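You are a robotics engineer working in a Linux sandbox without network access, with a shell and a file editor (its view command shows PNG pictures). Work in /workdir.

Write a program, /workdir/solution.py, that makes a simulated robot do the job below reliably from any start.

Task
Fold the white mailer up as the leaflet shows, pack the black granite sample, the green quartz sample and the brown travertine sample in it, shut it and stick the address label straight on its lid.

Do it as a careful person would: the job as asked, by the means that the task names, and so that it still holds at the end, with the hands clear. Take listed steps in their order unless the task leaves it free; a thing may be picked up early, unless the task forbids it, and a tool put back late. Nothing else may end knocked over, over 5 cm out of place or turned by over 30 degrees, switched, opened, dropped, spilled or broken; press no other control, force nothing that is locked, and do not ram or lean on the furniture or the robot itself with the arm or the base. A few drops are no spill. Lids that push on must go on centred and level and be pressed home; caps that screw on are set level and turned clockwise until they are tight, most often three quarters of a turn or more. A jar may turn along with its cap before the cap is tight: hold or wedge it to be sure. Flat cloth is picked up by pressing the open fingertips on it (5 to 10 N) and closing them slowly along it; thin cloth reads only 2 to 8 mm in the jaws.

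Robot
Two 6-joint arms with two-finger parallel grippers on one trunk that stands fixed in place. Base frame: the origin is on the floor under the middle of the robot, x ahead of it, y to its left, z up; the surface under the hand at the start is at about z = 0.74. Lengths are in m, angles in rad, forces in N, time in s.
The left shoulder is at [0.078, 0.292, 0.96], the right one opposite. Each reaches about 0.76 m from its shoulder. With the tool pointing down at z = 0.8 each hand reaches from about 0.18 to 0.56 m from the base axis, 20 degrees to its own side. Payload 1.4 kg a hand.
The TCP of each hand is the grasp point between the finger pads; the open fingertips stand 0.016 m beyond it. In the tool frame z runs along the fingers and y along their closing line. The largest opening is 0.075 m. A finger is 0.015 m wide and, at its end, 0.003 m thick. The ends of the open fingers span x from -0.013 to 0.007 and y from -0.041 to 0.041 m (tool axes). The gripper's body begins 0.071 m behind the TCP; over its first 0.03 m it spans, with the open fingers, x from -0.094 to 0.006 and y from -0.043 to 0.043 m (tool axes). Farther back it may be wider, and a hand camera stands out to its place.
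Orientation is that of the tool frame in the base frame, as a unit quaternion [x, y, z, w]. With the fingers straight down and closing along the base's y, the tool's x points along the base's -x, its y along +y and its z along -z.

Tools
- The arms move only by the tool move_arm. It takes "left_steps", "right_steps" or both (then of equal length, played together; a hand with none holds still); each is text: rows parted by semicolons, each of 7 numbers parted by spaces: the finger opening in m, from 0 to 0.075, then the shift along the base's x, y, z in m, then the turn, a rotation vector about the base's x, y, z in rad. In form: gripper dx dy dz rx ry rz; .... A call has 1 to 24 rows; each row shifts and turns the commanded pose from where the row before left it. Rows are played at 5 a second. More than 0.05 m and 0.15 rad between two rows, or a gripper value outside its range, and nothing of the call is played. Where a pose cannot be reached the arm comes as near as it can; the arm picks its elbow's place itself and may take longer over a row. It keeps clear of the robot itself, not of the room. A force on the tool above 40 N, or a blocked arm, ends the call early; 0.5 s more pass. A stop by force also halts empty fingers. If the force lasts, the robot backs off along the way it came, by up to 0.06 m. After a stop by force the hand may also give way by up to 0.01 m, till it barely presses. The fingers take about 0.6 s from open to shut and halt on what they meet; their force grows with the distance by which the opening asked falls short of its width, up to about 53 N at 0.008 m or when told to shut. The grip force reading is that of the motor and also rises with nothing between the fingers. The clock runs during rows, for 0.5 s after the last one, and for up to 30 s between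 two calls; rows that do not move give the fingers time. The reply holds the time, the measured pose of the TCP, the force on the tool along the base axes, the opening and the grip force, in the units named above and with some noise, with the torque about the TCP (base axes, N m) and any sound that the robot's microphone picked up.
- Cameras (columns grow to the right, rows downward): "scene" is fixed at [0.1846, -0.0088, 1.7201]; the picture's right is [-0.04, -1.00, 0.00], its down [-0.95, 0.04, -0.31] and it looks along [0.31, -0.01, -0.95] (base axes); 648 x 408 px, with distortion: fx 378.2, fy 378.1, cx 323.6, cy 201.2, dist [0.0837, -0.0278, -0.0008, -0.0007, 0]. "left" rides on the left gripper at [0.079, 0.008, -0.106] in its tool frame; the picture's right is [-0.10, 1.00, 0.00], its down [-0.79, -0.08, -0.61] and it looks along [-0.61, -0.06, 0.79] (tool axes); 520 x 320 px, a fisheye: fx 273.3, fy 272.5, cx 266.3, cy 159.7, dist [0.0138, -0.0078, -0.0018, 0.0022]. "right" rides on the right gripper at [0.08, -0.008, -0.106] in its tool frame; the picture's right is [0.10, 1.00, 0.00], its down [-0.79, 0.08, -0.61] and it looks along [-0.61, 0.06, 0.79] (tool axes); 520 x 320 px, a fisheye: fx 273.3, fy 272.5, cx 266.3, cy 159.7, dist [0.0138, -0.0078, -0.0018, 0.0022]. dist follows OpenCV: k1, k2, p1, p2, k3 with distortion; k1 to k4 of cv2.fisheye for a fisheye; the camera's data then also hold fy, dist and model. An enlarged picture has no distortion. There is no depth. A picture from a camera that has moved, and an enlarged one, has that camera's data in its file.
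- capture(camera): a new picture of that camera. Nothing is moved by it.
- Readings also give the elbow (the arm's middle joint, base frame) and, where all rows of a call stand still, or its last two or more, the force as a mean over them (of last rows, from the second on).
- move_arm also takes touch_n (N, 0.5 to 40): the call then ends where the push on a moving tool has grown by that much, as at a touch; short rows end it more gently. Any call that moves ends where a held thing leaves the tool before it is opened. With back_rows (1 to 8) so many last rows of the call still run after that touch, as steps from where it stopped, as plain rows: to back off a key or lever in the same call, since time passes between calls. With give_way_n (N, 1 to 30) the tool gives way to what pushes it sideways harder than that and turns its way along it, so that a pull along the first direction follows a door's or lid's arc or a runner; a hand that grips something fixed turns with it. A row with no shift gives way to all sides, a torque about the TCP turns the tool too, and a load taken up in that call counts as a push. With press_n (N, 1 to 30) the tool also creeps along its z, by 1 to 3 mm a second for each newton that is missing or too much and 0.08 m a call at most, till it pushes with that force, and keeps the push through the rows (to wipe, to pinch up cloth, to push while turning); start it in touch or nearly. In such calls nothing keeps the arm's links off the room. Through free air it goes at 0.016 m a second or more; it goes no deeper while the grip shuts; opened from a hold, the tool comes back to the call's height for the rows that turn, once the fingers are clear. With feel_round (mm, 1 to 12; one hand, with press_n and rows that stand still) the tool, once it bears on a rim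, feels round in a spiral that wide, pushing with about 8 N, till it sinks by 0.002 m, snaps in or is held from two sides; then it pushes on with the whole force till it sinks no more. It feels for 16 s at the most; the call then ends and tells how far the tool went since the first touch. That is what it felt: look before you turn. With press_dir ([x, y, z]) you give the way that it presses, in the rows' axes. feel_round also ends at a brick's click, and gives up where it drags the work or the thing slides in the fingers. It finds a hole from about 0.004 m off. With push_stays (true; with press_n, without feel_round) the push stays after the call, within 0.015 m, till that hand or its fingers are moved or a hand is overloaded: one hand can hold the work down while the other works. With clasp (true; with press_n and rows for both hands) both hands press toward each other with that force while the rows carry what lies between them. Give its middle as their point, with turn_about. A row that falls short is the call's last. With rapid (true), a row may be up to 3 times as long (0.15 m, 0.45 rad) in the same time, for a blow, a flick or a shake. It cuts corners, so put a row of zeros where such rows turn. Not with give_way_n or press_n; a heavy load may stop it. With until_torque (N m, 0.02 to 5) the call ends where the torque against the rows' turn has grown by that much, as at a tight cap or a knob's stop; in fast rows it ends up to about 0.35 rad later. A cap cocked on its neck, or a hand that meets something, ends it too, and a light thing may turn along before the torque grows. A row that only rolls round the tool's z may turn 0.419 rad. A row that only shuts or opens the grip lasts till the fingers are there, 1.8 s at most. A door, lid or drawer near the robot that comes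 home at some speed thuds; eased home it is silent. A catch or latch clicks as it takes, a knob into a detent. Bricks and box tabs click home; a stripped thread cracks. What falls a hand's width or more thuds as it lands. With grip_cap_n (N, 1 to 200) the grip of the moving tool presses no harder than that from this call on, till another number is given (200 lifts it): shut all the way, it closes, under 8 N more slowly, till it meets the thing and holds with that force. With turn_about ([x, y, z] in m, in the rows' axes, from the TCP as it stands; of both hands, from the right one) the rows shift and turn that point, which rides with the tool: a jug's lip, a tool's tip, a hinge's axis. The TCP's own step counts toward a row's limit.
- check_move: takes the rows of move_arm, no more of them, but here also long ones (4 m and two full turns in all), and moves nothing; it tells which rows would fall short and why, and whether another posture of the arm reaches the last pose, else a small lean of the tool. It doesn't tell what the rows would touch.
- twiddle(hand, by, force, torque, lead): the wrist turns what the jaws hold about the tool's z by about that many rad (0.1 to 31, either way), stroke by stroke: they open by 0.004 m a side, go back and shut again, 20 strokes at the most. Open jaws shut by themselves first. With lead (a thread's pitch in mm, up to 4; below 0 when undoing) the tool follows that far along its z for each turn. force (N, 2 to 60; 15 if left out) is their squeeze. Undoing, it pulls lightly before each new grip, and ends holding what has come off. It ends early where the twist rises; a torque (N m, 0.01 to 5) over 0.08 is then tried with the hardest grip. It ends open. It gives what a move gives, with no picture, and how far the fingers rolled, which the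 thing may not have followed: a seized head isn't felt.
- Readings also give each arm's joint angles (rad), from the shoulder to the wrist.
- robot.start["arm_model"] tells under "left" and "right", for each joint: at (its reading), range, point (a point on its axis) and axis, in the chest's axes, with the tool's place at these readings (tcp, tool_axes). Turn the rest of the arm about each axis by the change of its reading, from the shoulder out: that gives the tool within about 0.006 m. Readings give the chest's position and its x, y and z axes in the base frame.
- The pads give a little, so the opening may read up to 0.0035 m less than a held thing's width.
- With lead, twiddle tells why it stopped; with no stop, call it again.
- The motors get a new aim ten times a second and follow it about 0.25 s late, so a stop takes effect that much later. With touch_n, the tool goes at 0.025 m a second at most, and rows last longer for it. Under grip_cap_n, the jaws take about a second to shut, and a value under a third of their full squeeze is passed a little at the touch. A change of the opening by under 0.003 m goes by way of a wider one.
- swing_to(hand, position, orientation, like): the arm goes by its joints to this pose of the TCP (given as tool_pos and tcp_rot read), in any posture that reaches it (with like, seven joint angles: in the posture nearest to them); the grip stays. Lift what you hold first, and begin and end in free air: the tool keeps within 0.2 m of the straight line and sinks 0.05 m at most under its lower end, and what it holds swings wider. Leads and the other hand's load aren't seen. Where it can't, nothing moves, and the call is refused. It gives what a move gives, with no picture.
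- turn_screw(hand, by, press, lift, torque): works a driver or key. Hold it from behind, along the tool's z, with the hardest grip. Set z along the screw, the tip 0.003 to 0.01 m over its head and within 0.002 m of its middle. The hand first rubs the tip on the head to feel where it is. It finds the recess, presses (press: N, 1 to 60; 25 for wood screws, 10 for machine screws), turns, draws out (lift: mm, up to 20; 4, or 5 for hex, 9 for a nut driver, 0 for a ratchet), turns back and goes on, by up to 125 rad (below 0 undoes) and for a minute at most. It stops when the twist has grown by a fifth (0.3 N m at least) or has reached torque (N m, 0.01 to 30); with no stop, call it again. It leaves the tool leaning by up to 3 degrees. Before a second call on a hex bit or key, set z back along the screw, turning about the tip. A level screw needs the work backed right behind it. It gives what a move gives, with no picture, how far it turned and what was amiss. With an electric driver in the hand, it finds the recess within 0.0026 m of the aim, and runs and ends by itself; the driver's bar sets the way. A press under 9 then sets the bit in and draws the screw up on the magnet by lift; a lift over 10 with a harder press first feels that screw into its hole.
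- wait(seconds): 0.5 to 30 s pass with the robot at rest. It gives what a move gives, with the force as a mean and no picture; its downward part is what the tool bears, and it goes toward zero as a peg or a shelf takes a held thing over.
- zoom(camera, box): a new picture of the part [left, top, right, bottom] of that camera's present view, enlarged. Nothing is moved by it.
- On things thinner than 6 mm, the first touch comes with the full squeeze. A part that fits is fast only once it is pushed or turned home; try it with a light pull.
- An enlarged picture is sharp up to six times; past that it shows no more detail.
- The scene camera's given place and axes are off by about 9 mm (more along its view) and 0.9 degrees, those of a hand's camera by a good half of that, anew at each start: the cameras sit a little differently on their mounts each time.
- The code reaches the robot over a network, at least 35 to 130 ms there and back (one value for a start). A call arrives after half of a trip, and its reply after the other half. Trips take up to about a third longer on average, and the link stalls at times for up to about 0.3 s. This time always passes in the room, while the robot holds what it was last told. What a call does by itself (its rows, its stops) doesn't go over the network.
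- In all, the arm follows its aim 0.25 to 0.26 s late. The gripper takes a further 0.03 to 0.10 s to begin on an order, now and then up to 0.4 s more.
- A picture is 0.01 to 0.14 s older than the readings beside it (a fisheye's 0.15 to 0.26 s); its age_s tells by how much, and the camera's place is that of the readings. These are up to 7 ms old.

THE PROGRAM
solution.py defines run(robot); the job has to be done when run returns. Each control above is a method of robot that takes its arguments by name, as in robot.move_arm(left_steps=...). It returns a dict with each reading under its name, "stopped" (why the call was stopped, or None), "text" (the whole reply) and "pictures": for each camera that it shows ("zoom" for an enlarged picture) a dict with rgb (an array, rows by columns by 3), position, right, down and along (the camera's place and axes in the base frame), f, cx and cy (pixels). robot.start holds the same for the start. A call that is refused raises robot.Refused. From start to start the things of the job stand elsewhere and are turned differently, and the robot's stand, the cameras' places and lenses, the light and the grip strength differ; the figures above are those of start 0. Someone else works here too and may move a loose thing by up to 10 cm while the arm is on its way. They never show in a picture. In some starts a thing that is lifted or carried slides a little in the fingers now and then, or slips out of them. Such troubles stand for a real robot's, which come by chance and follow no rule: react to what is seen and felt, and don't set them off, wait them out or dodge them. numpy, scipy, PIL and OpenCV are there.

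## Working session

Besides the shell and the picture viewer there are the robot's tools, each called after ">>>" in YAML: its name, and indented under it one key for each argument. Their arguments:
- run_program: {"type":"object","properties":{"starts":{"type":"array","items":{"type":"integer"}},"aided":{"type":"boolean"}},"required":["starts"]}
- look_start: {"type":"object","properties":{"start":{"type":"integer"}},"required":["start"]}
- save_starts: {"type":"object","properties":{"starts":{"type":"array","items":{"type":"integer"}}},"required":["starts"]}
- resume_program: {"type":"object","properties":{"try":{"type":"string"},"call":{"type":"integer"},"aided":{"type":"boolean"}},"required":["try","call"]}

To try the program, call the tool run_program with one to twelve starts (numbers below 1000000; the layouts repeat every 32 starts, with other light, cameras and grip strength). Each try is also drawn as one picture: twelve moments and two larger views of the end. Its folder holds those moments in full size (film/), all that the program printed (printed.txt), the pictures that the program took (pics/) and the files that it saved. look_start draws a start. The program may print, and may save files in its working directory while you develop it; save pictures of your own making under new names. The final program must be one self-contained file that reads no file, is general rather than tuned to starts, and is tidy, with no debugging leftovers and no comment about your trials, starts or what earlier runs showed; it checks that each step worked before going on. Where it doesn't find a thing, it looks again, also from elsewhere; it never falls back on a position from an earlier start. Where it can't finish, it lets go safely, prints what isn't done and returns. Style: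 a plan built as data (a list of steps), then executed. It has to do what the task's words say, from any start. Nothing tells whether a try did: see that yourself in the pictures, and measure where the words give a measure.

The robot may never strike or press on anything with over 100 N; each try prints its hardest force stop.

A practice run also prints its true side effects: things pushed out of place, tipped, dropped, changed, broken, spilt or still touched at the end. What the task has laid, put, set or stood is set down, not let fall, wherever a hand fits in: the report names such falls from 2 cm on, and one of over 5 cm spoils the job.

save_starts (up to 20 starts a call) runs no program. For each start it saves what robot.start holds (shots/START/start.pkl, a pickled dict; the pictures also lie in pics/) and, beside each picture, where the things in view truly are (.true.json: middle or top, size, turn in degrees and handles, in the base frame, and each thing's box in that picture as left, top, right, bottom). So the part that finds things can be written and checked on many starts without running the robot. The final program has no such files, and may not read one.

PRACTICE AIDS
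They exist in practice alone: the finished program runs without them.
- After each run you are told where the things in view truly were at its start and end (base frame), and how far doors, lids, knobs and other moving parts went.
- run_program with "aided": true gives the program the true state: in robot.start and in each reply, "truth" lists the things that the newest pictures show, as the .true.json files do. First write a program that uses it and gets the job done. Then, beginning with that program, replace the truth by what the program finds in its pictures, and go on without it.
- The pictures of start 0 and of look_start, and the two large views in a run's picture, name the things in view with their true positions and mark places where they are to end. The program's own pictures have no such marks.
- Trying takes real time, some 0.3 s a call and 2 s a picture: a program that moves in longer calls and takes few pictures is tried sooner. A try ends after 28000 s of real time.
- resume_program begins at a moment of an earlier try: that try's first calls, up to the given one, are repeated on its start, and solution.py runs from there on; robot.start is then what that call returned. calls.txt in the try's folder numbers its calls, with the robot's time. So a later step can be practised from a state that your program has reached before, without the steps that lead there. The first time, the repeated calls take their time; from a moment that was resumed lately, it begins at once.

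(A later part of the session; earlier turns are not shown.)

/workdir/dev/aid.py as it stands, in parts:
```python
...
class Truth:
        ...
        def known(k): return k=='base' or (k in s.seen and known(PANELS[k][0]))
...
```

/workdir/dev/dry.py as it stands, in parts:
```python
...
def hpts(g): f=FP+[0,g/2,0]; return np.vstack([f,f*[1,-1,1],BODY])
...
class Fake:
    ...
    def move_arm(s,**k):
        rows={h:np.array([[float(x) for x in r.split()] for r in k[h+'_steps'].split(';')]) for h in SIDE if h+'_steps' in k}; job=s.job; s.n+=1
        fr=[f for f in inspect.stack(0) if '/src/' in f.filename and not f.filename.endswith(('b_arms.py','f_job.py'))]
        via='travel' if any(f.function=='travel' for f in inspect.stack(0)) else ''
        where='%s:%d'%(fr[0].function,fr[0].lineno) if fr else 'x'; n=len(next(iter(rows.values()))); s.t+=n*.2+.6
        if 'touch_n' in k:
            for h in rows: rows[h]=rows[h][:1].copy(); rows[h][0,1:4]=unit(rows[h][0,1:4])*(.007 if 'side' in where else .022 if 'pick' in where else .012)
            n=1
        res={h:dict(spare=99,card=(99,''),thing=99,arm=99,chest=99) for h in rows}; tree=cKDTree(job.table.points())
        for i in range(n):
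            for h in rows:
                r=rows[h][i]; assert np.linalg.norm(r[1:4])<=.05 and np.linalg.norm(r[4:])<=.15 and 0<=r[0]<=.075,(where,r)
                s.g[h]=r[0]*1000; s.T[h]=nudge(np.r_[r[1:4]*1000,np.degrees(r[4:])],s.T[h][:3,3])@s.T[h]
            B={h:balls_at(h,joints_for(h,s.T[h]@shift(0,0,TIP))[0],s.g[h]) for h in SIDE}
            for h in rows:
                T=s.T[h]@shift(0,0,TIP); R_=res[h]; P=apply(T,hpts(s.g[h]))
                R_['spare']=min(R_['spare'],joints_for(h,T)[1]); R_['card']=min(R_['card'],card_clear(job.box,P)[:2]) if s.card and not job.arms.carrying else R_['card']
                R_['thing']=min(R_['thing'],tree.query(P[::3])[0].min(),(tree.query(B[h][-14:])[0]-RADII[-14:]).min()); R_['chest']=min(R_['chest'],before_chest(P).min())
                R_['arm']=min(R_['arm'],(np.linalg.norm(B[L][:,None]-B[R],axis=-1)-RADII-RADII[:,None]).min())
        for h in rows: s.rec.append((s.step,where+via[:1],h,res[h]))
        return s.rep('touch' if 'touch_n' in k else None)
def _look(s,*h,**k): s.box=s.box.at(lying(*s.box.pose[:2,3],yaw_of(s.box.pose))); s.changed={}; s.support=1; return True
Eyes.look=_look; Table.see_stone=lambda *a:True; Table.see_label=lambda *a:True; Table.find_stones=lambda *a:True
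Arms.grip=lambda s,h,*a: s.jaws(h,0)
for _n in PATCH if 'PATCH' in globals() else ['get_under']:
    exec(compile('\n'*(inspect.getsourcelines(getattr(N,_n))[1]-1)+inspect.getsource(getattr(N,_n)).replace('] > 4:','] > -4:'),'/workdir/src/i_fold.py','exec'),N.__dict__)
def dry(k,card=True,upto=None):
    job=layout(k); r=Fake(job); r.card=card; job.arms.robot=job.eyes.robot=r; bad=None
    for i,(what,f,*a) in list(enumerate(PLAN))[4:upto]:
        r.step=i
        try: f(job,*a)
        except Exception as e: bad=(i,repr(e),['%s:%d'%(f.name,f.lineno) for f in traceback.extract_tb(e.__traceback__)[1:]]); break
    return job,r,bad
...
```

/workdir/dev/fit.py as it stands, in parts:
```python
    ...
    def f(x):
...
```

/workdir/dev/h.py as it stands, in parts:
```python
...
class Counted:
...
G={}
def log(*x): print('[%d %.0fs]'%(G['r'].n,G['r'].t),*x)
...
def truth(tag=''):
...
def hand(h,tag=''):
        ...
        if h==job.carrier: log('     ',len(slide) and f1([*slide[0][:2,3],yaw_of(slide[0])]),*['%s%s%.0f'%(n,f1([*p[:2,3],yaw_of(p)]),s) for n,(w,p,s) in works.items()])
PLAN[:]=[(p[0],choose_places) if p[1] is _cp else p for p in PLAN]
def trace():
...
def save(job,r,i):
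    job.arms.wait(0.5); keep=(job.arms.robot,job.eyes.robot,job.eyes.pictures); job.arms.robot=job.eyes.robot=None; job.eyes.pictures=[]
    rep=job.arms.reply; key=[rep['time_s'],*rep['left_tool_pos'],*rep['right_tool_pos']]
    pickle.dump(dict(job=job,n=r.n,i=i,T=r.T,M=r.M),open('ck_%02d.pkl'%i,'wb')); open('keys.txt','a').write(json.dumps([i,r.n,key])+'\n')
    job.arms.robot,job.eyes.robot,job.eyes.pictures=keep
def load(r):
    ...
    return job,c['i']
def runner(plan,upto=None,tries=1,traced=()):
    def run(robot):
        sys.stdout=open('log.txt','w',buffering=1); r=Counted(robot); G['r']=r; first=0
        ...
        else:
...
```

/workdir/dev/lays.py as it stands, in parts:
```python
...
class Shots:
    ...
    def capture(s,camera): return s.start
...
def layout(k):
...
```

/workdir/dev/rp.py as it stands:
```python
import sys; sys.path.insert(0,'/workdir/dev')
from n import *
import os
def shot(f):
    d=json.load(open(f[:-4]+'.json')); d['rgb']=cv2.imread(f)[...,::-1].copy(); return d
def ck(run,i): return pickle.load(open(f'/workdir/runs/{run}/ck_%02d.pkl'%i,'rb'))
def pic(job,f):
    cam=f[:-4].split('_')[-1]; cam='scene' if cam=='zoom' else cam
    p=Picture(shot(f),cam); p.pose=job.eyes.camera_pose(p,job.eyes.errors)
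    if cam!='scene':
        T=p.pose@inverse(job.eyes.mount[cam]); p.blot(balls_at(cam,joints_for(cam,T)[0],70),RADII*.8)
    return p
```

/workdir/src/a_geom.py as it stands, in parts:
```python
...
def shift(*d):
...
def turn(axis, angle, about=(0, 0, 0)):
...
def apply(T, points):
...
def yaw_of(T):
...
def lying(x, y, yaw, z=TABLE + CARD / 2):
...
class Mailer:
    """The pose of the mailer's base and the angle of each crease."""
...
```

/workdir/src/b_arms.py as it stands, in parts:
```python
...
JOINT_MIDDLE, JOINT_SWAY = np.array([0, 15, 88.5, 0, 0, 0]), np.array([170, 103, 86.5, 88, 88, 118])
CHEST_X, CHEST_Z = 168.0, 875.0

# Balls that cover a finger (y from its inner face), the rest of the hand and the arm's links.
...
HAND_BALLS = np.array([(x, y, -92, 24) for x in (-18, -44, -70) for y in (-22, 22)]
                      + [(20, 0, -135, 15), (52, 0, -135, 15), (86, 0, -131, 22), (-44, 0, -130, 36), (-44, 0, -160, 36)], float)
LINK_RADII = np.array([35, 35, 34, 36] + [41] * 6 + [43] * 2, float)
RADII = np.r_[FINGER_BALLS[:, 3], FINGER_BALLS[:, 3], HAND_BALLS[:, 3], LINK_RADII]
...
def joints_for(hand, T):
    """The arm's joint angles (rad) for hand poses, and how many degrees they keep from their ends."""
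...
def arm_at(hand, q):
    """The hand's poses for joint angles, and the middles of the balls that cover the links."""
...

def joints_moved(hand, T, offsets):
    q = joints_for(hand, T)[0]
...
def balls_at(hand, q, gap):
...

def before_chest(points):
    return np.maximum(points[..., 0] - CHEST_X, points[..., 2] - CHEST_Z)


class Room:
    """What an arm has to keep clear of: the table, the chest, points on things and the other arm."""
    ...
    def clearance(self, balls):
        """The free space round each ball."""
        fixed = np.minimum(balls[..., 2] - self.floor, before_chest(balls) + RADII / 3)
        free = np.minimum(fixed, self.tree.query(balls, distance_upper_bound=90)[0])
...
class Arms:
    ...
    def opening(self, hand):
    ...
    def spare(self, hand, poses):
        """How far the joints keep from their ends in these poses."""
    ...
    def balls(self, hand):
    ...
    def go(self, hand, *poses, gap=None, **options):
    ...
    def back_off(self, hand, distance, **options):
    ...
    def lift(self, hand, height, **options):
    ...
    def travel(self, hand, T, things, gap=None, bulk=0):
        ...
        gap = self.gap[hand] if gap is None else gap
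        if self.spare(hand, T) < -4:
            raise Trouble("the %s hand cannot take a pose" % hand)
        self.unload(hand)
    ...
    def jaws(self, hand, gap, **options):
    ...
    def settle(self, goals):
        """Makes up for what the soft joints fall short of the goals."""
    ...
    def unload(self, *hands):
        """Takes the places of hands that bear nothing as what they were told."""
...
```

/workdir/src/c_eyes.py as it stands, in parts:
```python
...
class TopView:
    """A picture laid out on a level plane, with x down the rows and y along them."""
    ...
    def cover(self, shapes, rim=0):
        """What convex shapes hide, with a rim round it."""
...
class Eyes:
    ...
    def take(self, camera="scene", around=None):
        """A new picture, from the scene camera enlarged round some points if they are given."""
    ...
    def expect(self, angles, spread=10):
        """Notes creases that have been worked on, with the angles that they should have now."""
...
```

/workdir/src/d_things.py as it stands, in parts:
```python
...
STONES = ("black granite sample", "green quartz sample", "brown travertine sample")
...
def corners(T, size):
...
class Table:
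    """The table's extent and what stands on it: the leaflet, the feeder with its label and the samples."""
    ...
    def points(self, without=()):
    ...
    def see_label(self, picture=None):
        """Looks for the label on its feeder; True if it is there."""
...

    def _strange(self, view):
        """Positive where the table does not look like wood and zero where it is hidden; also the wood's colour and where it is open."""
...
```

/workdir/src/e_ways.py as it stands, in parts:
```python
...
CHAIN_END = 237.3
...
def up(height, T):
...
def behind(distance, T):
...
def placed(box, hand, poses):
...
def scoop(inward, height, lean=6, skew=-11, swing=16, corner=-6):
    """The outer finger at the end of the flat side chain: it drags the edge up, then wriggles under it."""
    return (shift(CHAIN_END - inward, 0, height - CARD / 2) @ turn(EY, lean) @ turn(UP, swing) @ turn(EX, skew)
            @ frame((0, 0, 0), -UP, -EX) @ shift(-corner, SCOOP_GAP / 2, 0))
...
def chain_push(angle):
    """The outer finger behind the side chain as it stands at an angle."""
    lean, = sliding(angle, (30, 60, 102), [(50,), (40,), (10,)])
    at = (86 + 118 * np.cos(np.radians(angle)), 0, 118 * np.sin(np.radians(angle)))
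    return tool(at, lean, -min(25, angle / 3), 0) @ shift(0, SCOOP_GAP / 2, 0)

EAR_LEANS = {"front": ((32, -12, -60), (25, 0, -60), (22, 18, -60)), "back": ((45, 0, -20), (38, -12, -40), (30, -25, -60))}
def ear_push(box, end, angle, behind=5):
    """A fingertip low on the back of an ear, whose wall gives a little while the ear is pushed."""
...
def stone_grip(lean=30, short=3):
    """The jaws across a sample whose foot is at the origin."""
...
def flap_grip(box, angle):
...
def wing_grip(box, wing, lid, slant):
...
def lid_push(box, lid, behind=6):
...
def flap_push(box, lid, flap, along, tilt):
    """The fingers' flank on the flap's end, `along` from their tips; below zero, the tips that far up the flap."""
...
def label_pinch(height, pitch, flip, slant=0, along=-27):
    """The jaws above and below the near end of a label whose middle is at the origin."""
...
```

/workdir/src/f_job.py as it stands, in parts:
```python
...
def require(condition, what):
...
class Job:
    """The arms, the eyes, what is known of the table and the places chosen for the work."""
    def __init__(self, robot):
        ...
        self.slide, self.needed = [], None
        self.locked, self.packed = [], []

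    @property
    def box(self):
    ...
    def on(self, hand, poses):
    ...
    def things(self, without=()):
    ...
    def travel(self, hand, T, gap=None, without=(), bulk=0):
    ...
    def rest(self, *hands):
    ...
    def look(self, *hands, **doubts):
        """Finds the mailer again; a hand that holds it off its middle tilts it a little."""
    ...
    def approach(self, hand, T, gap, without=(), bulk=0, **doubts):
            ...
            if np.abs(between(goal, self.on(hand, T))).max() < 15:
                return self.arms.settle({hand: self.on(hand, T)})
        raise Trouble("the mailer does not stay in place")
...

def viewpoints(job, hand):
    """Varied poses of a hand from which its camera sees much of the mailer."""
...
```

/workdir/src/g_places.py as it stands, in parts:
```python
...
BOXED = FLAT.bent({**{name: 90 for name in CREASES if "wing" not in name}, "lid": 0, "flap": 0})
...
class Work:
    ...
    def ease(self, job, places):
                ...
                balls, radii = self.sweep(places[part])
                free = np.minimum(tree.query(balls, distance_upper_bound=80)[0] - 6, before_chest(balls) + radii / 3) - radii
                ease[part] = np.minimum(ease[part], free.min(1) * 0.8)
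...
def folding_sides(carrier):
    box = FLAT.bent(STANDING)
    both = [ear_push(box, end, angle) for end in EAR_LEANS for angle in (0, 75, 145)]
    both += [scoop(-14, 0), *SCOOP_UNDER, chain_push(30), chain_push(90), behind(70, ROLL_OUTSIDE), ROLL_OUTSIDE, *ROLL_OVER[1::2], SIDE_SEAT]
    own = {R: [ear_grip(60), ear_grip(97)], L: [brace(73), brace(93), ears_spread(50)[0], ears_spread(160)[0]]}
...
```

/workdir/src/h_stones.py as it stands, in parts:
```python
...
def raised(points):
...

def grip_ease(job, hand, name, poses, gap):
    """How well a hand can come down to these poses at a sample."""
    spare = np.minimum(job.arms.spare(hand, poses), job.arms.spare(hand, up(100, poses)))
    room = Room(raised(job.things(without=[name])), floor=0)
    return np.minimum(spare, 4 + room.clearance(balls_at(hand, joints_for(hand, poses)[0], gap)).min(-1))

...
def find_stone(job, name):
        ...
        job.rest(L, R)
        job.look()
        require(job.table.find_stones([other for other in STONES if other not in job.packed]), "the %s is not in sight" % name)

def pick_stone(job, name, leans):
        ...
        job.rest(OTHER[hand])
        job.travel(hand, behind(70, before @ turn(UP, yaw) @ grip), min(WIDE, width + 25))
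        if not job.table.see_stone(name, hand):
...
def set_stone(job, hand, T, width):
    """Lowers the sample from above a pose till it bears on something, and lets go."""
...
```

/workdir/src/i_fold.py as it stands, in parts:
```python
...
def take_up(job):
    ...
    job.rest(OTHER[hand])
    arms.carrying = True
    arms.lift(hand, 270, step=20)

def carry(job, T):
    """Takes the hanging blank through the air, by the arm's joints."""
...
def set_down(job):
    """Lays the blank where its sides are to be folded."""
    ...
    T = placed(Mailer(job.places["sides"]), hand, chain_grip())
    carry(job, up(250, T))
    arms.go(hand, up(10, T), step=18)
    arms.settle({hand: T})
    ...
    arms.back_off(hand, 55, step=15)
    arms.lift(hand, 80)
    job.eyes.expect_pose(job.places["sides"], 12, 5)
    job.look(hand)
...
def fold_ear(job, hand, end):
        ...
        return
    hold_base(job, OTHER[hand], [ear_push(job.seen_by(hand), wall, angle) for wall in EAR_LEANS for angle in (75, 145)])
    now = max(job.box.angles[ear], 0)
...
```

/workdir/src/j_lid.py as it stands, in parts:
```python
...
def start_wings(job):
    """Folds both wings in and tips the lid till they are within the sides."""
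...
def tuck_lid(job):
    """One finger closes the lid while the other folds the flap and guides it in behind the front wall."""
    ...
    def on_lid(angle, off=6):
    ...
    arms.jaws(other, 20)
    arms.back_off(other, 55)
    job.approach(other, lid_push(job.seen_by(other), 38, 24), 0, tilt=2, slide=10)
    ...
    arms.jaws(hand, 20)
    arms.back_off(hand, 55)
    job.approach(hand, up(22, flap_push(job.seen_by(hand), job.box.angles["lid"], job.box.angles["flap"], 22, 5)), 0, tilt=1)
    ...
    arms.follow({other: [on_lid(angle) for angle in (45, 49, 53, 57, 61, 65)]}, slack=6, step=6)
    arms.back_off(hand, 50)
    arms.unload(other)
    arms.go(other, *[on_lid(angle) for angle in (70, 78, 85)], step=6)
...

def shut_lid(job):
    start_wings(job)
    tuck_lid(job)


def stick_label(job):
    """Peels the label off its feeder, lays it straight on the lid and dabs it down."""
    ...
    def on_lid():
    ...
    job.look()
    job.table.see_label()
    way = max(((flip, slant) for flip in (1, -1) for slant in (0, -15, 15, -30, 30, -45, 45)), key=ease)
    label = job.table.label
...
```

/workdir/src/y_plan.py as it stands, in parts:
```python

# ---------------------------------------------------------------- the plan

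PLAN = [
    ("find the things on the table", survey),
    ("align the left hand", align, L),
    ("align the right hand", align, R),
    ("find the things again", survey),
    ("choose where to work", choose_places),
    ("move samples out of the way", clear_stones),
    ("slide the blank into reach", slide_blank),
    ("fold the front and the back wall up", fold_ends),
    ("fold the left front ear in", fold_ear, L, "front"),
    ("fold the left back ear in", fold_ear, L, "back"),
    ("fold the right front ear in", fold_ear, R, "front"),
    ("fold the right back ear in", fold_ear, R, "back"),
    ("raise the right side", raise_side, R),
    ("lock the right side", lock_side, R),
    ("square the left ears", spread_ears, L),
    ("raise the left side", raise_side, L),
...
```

```bash
cd /workdir && python3 - <<'E'
p='src/e_ways.py'; s=open(p).read()
s=s.replace("shift(CHAIN_END - inward, 0, height - CARD / 2)","shift(CHAIN_END - inward, -5, height - CARD / 2)")
s=s.replace("np.cos(np.radians(angle)), 0, 118 *","np.cos(np.radians(angle)), -15, 118 *").replace("-min(25, angle / 3)","-min(28, angle / 2)")
open(p,'w').write(s)
p='src/i_fold.py'; s=open(p).read()
s=s.replace("for wall in EAR_LEANS for angle in (75, 145)])","for wall in EAR_LEANS for angle in (75, 145)] + [chain_push(100)])")
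open(p,'w').write(s)
p='src/j_lid.py'; s=open(p).read()
s=s.replace("arms.back_off(hand, 55)","arms.back_off(hand, 42)").replace("arms.back_off(other, 55)","arms.back_off(other, 45)")
s=s.replace("    arms.back_off(hand, 50)\n    arms.unload(other)","    arms.back_off(hand, 38)\n    arms.unload(other)")
s=s.replace('''    job.look()
    arms.settle({hand: on_lid() @ label_pinch(55''','''    require(not job.table.label_waits(), "the label has stayed on its feeder")
    job.look()
    arms.settle({hand: on_lid() @ label_pinch(55''')
s=s.replace('''    job.table.see_label()
''','''    require(job.table.see_label(), "the label is not in sight")
''')
s=s.replace('''def shut_lid(job):
    start_wings(job)
    tuck_lid(job)


''','')
open(p,'w').write(s)
p='src/d_things.py'; s=open(p).read()
s=s.replace('''    def _strange(''','''    def label_waits(self):
        """Whether the label is still where it was seen."""
        view = TopView(self.eyes.take(), self.label[:3, 3], 60, 2)
        place = view.cover([corners(self.label @ shift(0, 15, 0), (44, 40, 0))])
        return np.mean((view.white > 0)[place] & view.known[place]) > 0.25

    def _strange(''')
open(p,'w').write(s)
p='src/f_job.py'; s=open(p).read()
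s=s.replace('''        self.locked, self.packed = [], []
''','''        self.locked, self.packed = [], []
        self.put_down = None
''')
s=s.replace('''def viewpoints(''','''def withdraw(job, hand):
    """Lets a hand go of whatever it is on, by the freest way."""
    arms = job.arms
    arms.unload(hand)
    room = Room(job.things(), arms.balls(OTHER[hand]))
    if room.clearance(arms.balls(hand)).min() > 12:
        return
    if arms.gap[hand] < 15 and arms.opening(hand) > 1:
        arms.jaws(hand, min(WIDE, arms.opening(hand) + 14))
    ways = np.array([[up(share * high, behind(share * back, arms.aim[hand])) for share in (0.25, 0.5, 1)]
                     for back, high in ((70, 5), (50, 35), (25, 60), (0, 75))])
    free = np.sort(room.clearance(balls_at(hand, joints_for(hand, ways)[0], arms.gap[hand])), -1)[..., :4].mean((1, 2))
    arms.go(hand, ways[np.argmax(free + np.minimum(arms.spare(hand, ways).min(1), 0)), -1], step=15)


def recover(job):
    """Sets down what is carried, takes both hands off and looks at the mailer anew."""
    put_down, job.put_down = job.put_down, None
    steps = [put_down] if put_down and job.arms.carrying else []
    job.arms.carrying = False
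    order = [OTHER[job.holder[0]], job.holder[0]] if job.holder[0] else [L, R]
    job.holder = (None, None)
    steps += [lambda hand=hand: withdraw(job, hand) for hand in order] + [lambda hand=hand: job.rest(hand) for hand in order + order]
    loose = {name: angle for name, angle in job.box.angles.items() if name.split()[0] not in job.locked or "wing" in name}
    for step in steps + [lambda: job.eyes.expect(loose, 6), lambda: job.look(slide=15)]:
        try:
            step()
        except (Trouble, job.arms.robot.Refused):
            pass


def viewpoints(''')
open(p,'w').write(s)
p='src/i_fold.py'; s=open(p).read()
s=s.replace('''    arms.carrying = True
    arms.lift(hand, 270, step=20)''','''    arms.carrying, job.put_down = True, lambda: (job.rest(OTHER[hand]), set_down(job))
    arms.lift(hand, 270, step=20)''')
open(p,'w').write(s)
p='src/h_stones.py'; s=open(p).read()
s=s.replace('''    arms.carrying = True
    arms.lift(hand, 110)''','''    arms.carrying, job.put_down = True, lambda: (job.travel(hand, up(100, T), without=[name]), set_stone(job, hand, T, width))
    arms.lift(hand, 110)''')
open(p,'w').write(s)
open('src/y_plan.py','w').write('''

# ---------------------------------------------------------------- the plan

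# Each step: what it does, how often it is tried, and its actions with their arguments.
PLAN = [
    ("find the things on the table", 3, [(survey,)]),
    ("align the left hand", 2, [(align, L)]),
    ("align the right hand", 2, [(align, R)]),
    ("fold the front and the back wall up", 4, [(survey,), (choose_places,), (clear_stones,), (slide_blank,), (fold_ends,)]),
    ("fold the ears in", 4, [(fold_ear, hand, end) for hand in (L, R) for end in ("front", "back")]),
    ("fold the right side over its ears", 4, [(raise_side, R), (lock_side, R)]),
    ("fold the left side over its ears", 4, [(spread_ears, L), (raise_side, L), (lock_side, L)]),
    *[("pack the " + name, 4, [(pack_stone, name)]) for name in STONES],
    ("shut the lid", 3, [(place_box,), (crease_flap,), (start_wings,), (tuck_lid,)]),
    ("stick the label on", 3, [(stick_label,)]),
]
''')
p='dev/h.py'; s=open(p).read()
s=s.replace("PLAN[:]=[(p[0],choose_places) if p[1] is _cp else p for p in PLAN]","PLAN[3][2][1]=(choose_places,)")
a=s.index("def runner")
s=s[:a]+'''def runner(plan,upto=None,tries=9,traced=range(3,99)):
    def run(robot):
        sys.stdout=open('log.txt','w',buffering=1); r=Counted(robot); G['r']=r; first=0
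        if r.t>0.2: job,first=load(r)
        else:
            job=Job(r)
            if 'truth' in r.start: r.M=r.T(r.start)
        G['job']=job; k=0
        for i,(what,n,actions) in list(enumerate(plan))[:upto]:
            G['trace']=i in traced; n=min(n,tries)
            for t in range(n):
                try:
                    for j,(action,*args) in enumerate(actions):
                        if t==0 and i*10+j<first: continue
                        if i>2 and t==0 and i*10+j>first and action.__name__ not in ('choose_places','clear_stones','slide_blank'): save(job,r,i*10+j); log('ck',i*10+j)
                        log('==',i*10+j,action.__name__,*args); action(job,*args)
                    break
                except Exception as e:
                    log('TROUBLE',str(e)[:110],*[ '%s:%d'%(f.name,f.lineno) for f in traceback.extract_tb(e.__traceback__)[1:]]); hand(L); hand(R); truth()
                    for l in job.arms.reply['text'].split('\\n'):
                        if 'reach' in l: print(l[:300])
                    r.capture(camera='scene')
                    if not isinstance(e,(Trouble,r.Refused)) or t==n-1: return
                    recover(job)
    return run
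'''
s=s.replace("job.eyes.pictures); job.arms","job.eyes.pictures); job.put_down=None; job.arms").replace("ck_%02d","ck_%03d")
open(p,'w').write(s)
p='dev/dry.py'; s=open(p).read()
s=s.replace("for i,(what,f,*a) in list(enumerate(PLAN))[4:upto]:","for i,(f,*a) in [(i*10+j,x) for i,p in enumerate(PLAN) for j,x in enumerate(p[2])][4:upto]:")
s=s.replace("Table.find_stones=","Table.label_waits=lambda *a:False; Table.find_stones=")
open(p,'w').write(s)
E
sed -i 's/ck_%02d/ck_%03d/' dev/rp.py; rm -f runs/*/keys.txt
printf "import sys; sys.path.insert(0,'/workdir/dev')\nfrom h import *\nrun=runner(PLAN,tries=2)\n" > solution.py
cd dev; (python3 dry.py n 0 1 2 3 4 5 6 7 > /tmp/d1.txt 2>&1 &) ; python3 dry.py n 8 9 10 11 12 13 14 15 > /tmp/d2.txt 2>&1; sleep 15; cat /tmp/d1.txt /tmp/d2.txt | cut -c1-230
```

```text
== 0 r r calls 80 t 178 cpu 4 (41, "Trouble('the left hand cannot take a pose')", ['fold_ear:190', 'approach:60', 'travel:42', 'travel:249'])
== 1 l r calls 214 t 465 cpu 12 (90, "Trouble('the brown travertine sample cannot be gripped')", ['pack_stone:111', 'park_stone:83', 'pick_stone:46', 'require:11'])
   34 carry:112L=spare-3 setdown:162L=spare0
   50 raiseside:242R=arm11
== 2 r r calls 94 t 203 cpu 10 (41, "Trouble('the left hand cannot take a pose')", ['fold_ear:190', 'approach:60', 'travel:42', 'travel:249'])
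   34 getunder:91R=chest-5
== 3 r r calls 335 t 691 cpu 24 
   32 pickstone:49tL=chest-14 pickstone:58L=chest-6
   34 carry:112R=spare-7 setdown:162R=spare-4
   50 raiseside:242R=arm11
   70 pickstone:49tL=chest-17 pickstone:58L=chest-13
   102 startwings:71L=spare2
   103 tucklid:83L=spare2 tucklid:84L=spare2 tucklid:88R=chest-6 tucklid:91L=arm6 tucklid:91R=arm6 tucklid:92L=arm12 tucklid:92R=arm12 tucklid:94R=chest-10
   110 sticklabel:119tR=chest-3 sticklabel:140R=chest-20 sticklabel:145tR=chest-3
== 4 l l calls 361 t 724 cpu 28 
   34 carry:112L=spare-21 setdown:162L=spare-17 setdown:167L=spare-4
   40 foldear:190tL=spare1
   61 getunder:91L=chest-3
   100 movebox:15L=chest-1
   102 startwings:71R=spare2
   103 tucklid:83R=spare2 tucklid:84R=spare2 tucklid:88L=chest-6 tucklid:91L=arm6 tucklid:91R=arm6 tucklid:92L=arm12 tucklid:92R=arm12 tucklid:94L=chest-10
   110 sticklabel:119tL=chest-3 sticklabel:140R=chest-7
== 5 l l calls 362 t 721 cpu 25 
   32 pickstone:49tL=chest-21 pickstone:58L=chest-17 pickstone:59L=chest-0 pickstone:60L=chest-0 pickstone:62L=chest-0 pickstone:63L=chest-0 pickstone:65L=chest-0
   34 carry:112L=spare-10 setdown:162L=spare-7
   102 startwings:71R=spare2
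   103 tucklid:83R=spare2 tucklid:84R=spare2 tucklid:88L=chest-6 tucklid:91L=arm6 tucklid:91R=arm6 tucklid:92L=arm12 tucklid:92R=arm12 tucklid:94L=chest-10
   110 sticklabel:119tL=chest-3 sticklabel:140R=chest-8
== 6 l l calls 350 t 718 cpu 27 
   32 pickstone:60L=chest-16 pickstone:62L=chest-15 pickstone:63L=chest-15 parkstone:93tL=spare-1 setstone:73L=spare2 setstone:78L=spare-1 pickstone:49tL=spare1
   34 getunder:91L=chest-5 carry:112L=spare-24 setdown:162L=spare-21 setdown:167L=spare-7
   40 foldear:190tL=spare-2
   61 getunder:91L=chest-3
   100 movebox:15L=chest-1
   102 startwings:71R=spare2
   103 tucklid:83R=spare2 tucklid:84R=spare2 tucklid:88L=chest-6 tucklid:91L=arm6 tucklid:91R=arm6 tucklid:92L=arm12 tucklid:92R=arm12 tucklid:94L=chest-10
   110 sticklabel:119tL=chest-3 sticklabel:140R=chest-10
== 7 l l calls 362 t 726 cpu 22 
   32 pickstone:49tL=chest-11 pickstone:58L=chest-6
   34 carry:112L=spare-15 setdown:162L=spare-11 setdown:167L=spare2
   41 foldear:194L=thing6
   102 startwings:71R=spare2
   103 tucklid:83R=spare2 tucklid:84R=spare2 tucklid:88L=chest-6 tucklid:91L=arm6 tucklid:91R=arm6 tucklid:92L=arm12 tucklid:92R=arm12 tucklid:94L=chest-10
   110 sticklabel:119tL=chest-3 sticklabel:140R=chest-8
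== 8 l l calls 347 t 703 cpu 23 
   34 carry:112L=spare-7 setdown:162L=spare-3
   50 raiseside:242R=arm11
   102 startwings:71R=spare2
   103 tucklid:83R=spare2 tucklid:84R=spare2 tucklid:88L=chest-6 tucklid:91L=arm6 tucklid:91R=arm6 tucklid:92L=arm12 tucklid:92R=arm12 tucklid:94L=chest-10
   110 sticklabel:119tL=chest-3 sticklabel:140R=chest-5
== 9 r r calls 325 t 676 cpu 20 
   34 carry:112R=spare-6 setdown:162R=spare-3
   50 raiseside:242R=arm11
   102 startwings:71L=spare2
   103 tucklid:83L=spare2 tucklid:84L=spare2 tucklid:88R=chest-6 tucklid:91L=arm6 tucklid:91R=arm6 tucklid:92L=arm12 tucklid:92R=arm12 tucklid:94R=chest-10
   110 sticklabel:119tR=chest-3 sticklabel:139R=spare-4 sticklabel:140R=spare-6,chest-8 sticklabel:145tR=spare-1
== 10 r l calls 360 t 712 cpu 25 
   32 pickstone:60L=chest-2 pickstone:62L=chest-2 pickstone:63L=chest-2
   41 foldear:190tL=spare2 foldear:190L=spare2
   102 startwings:71R=spare2
   103 tucklid:83R=spare2 tucklid:84R=spare2 tucklid:88L=chest-6 tucklid:91L=arm6 tucklid:91R=arm6 tucklid:92L=arm12 tucklid:92R=arm12 tucklid:94L=chest-10
   110 sticklabel:119tL=chest-3 sticklabel:140R=chest-22
== 11 r r calls 93 t 195 cpu 8 (41, "Trouble('the left hand cannot take a pose')", ['fold_ear:190', 'approach:60', 'travel:42', 'travel:249'])
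== 12 l r calls 322 t 666 cpu 23 
   50 raiseside:242R=arm11
   70 pickstone:49tL=chest-14 pickstone:58L=chest-5
   102 startwings:71L=spare2
   103 tucklid:83L=spare2 tucklid:84L=spare2 tucklid:88R=chest-6 tucklid:91L=arm6 tucklid:91R=arm6 tucklid:92L=arm12 tucklid:92R=arm12 tucklid:94R=chest-10
   110 sticklabel:119tR=chest-3 sticklabel:140R=chest-10
== 13 r r calls 299 t 634 cpu 23 (110, "Trouble('the right hand cannot take a pose')", ['stick_label:124', 'travel:42', 'travel:249'])
   34 carry:112R=spare-17 setdown:162R=spare-13 setdown:167R=spare0
   40 foldear:194L=chest-1
   42 foldear:194R=chest-1
   50 raiseside:242R=arm11
   51 bracewalls:277R=chest-6
   100 movebox:15R=chest-5
   102 startwings:71L=spare2
   103 tucklid:83L=spare2 tucklid:84L=spare2 tucklid:88R=chest-6 tucklid:91L=arm6 tucklid:91R=arm6 tucklid:92L=arm12 tucklid:92R=arm12 tucklid:94R=chest-10
   110 sticklabel:119tR=chest-3
== 14 r r calls 323 t 667 cpu 20 
   34 carry:112R=spare-3 setdown:162R=spare0
   50 raiseside:242R=arm11
   102 startwings:71L=spare2
   103 tucklid:83L=spare2 tucklid:84L=spare2 tucklid:88R=chest-6 tucklid:91L=arm6 tucklid:91R=arm6 tucklid:92L=arm12 tucklid:92R=arm12 tucklid:94R=chest-10
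   110 sticklabel:119tR=chest-3 sticklabel:140R=chest-5
== 15 l l calls 399 t 787 cpu 26 
   34 carry:112L=spare-7 setdown:162L=spare-4
   50 raiseside:242R=arm11
   80 pickstone:65L=spare1 packstone:114tL=spare3
   102 startwings:71R=spare2
   103 tucklid:83R=spare2 tucklid:84R=spare2 tucklid:88L=chest-6 tucklid:91L=arm6 tucklid:91R=arm6 tucklid:92L=arm12 tucklid:92R=arm12 tucklid:94L=chest-10
   110 sticklabel:119tL=chest-3 sticklabel:140R=chest-10
```

```bash
cd /workdir && python3 - <<'E'
p='src/b_arms.py'; s=open(p).read()
s=s.replace('''def joints_moved(''','''def within_reach(hand, T):
    """A pose with the same place of the fingertips, leaning otherwise where a joint would be near its end."""
    for _ in range(12):
        q = np.clip(np.degrees(joints_for(hand, T)[0]) - JOINT_MIDDLE, 5 - JOINT_SWAY, JOINT_SWAY - 5) + JOINT_MIDDLE
        near = arm_at(hand, np.radians(q))[0]
        T = shift((T - near)[:3, 3]) @ near
    return T


def joints_moved(''')
s=s.replace('''def before_chest(points):
    return np.maximum(points[..., 0] - CHEST_X, points[..., 2] - CHEST_Z)
''','''def before_chest(points, radii):
    """How far the middles of balls keep from the chest, which the larger ones may overlap a little."""
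    return np.maximum(points[..., 0] - CHEST_X, points[..., 2] - CHEST_Z) + np.where(radii == CAMERA_RADIUS, -3, radii / 3)
''')
s=s.replace("before_chest(balls) + RADII / 3)","before_chest(balls, RADII))").replace("(86, 0, -131, 22)","(86, 0, -131, CAMERA_RADIUS)")
s=s.replace("CHEST_X, CHEST_Z = 168.0, 875.0","CHEST_X, CHEST_Z = 168.0, 875.0\nCAMERA_RADIUS = 22")
s=s.replace('''        if self.spare(hand, T) < -4:
            raise''','''        T = within_reach(hand, T)
        if self.spare(hand, T) < -4:
            raise''')
open(p,'w').write(s)
p='src/g_places.py'; s=open(p).read()
s=s.replace("before_chest(balls) + radii / 3)","before_chest(balls, radii))")
s=s.replace("for angle in (0, 75, 145)]\n","for angle in (0, 75, 145)] + [ear_push(box, end, 0, 28) for end in EAR_LEANS]\n")
open(p,'w').write(s)
p='src/f_job.py'; s=open(p).read()
s=s.replace("return self.arms.settle({hand: self.on(hand, T)})","return self.arms.settle({hand: within_reach(hand, self.on(hand, T))})")
open(p,'w').write(s)
p='src/i_fold.py'; s=open(p).read()
s=s.replace("carry(job, up(250, T))\n    arms.go(hand, up(10, T), step=18)","carry(job, within_reach(hand, up(250, T)))\n    arms.go(hand, *[within_reach(hand, up(height, T)) for height in (170, 90, 10)], step=18)")
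s=s.replace("    arms.lift(hand, 80)\n","    arms.go(hand, within_reach(hand, up(70, arms.aim[hand])))\n")
open(p,'w').write(s)
p='src/h_stones.py'; s=open(p).read()
s=s.replace('''    spare = np.minimum(job.arms.spare(hand, poses), job.arms.spare(hand, up(100, poses)))
    room = Room(raised(job.things(without=[name])), floor=0)
    return np.minimum(spare, 4 + room.clearance(balls_at(hand, joints_for(hand, poses)[0], gap)).min(-1))''','''    poses, room = np.array([poses, over(poses)]), Room(raised(job.things(without=[name])), floor=0)
    return np.minimum(job.arms.spare(hand, poses), 4 + room.clearance(balls_at(hand, joints_for(hand, poses)[0], gap)).min(-1)).min(0)''')
s=s.replace('''def grip_ease(''','''def over(poses):
    return up(50, behind(25, poses))


def grip_ease(''')
s=s.replace("behind(70, before @ turn(UP, yaw) @ grip)","over(before @ turn(UP, yaw) @ grip)")
s=s.replace("    arms.lift(hand, 110)\n","    arms.go(hand, up(25, arms.aim[hand]), within_reach(hand, over(arms.aim[hand])))\n")
open(p,'w').write(s)
p='dev/dry.py'; s=open(p).read()
s=s.replace("before_chest(P).min()","np.maximum(P[:,0]-CHEST_X,P[:,2]-CHEST_Z).min()")
open(p,'w').write(s)
E
cd dev; cat > t2.py <<'E'
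from dry import *
job=layout(1); S=job.table.stones[STONES[2]]; print(S[:2,3],yaw_of(S))
for lean,short in ((40,5),(46,15),(46,22)):
  print(lean,short,[ (y,round(float(job.arms.spare(L,S@turn(UP,y)@stone_grip(lean,short))))) for y in range(0,360,10) if job.arms.spare(L,S@turn(UP,y)@stone_grip(lean,short))>-15])
# lid places
B=BOXED
own={R:[flap_grip(B,0),behind(60,flap_grip(B,0)),flap_grip(B,66),SHOEHORN,behind(38,SHOEHORN),behind(42,wing_grip(B,94,40,56))]+[wing_grip(B,w,l,56) for w,l in ((0,0),(94,0),(94,40))]+[flap_push(B,*r) for r in FLAP_FOLD],
 L:[lid_push(B,38,24),lid_push(B,90),behind(45,wing_grip(B,94,40,42))]+[wing_grip(B,w,l,42) for w,l in ((0,0),(94,0),(94,40))]}
res=[]
for x in (400,410,420,430):
 for y in (-40,-50,-60,-70,-80):
  for yaw in (-90,-93,-96,-99):
    M=Mailer(lying(x,y,yaw)); sp=[joints_for(h,placed(M,h,own[h]))[1] for h in (R,L)]
    ch=min(np.maximum(P[:,0]-CHEST_X,P[:,2]-CHEST_Z).min() for h in own for P in [apply(T,hpts(20)) for T in placed(M,h,own[h])])
    res.append((min(sp[0].min(),sp[1].min(),ch/2+4),x,y,yaw,'R%d %.0f L%d %.0f ch %.0f'%(sp[0].argmin(),sp[0].min(),sp[1].argmin(),sp[1].min(),ch)))
for r in sorted(res,reverse=True)[:8]: print(r[1:])
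E
python3 t2.py
```

```text
[731.  86.] -79.0
40 5 []
46 15 [(0, -15), (310, -10), (320, -5), (330, -4), (340, -5), (350, -8)]
46 22 [(0, -12), (300, -14), (310, -7), (320, -2), (330, 0), (340, -1), (350, -5)]
(430, -80, -90, 'R1 6 L2 6 ch 18')
(420, -80, -90, 'R5 8 L5 6 ch 8')
(430, -70, -90, 'R1 8 L2 4 ch 18')
(420, -70, -90, 'R5 9 L5 4 ch 8')
(410, -70, -90, 'R5 8 L5 4 ch -2')
(410, -80, -90, 'R5 6 L5 6 ch -2')
(430, -80, -93, 'R5 11 L2 2 ch 17')
(410, -80, -93, 'R5 9 L2 2 ch -3')
```

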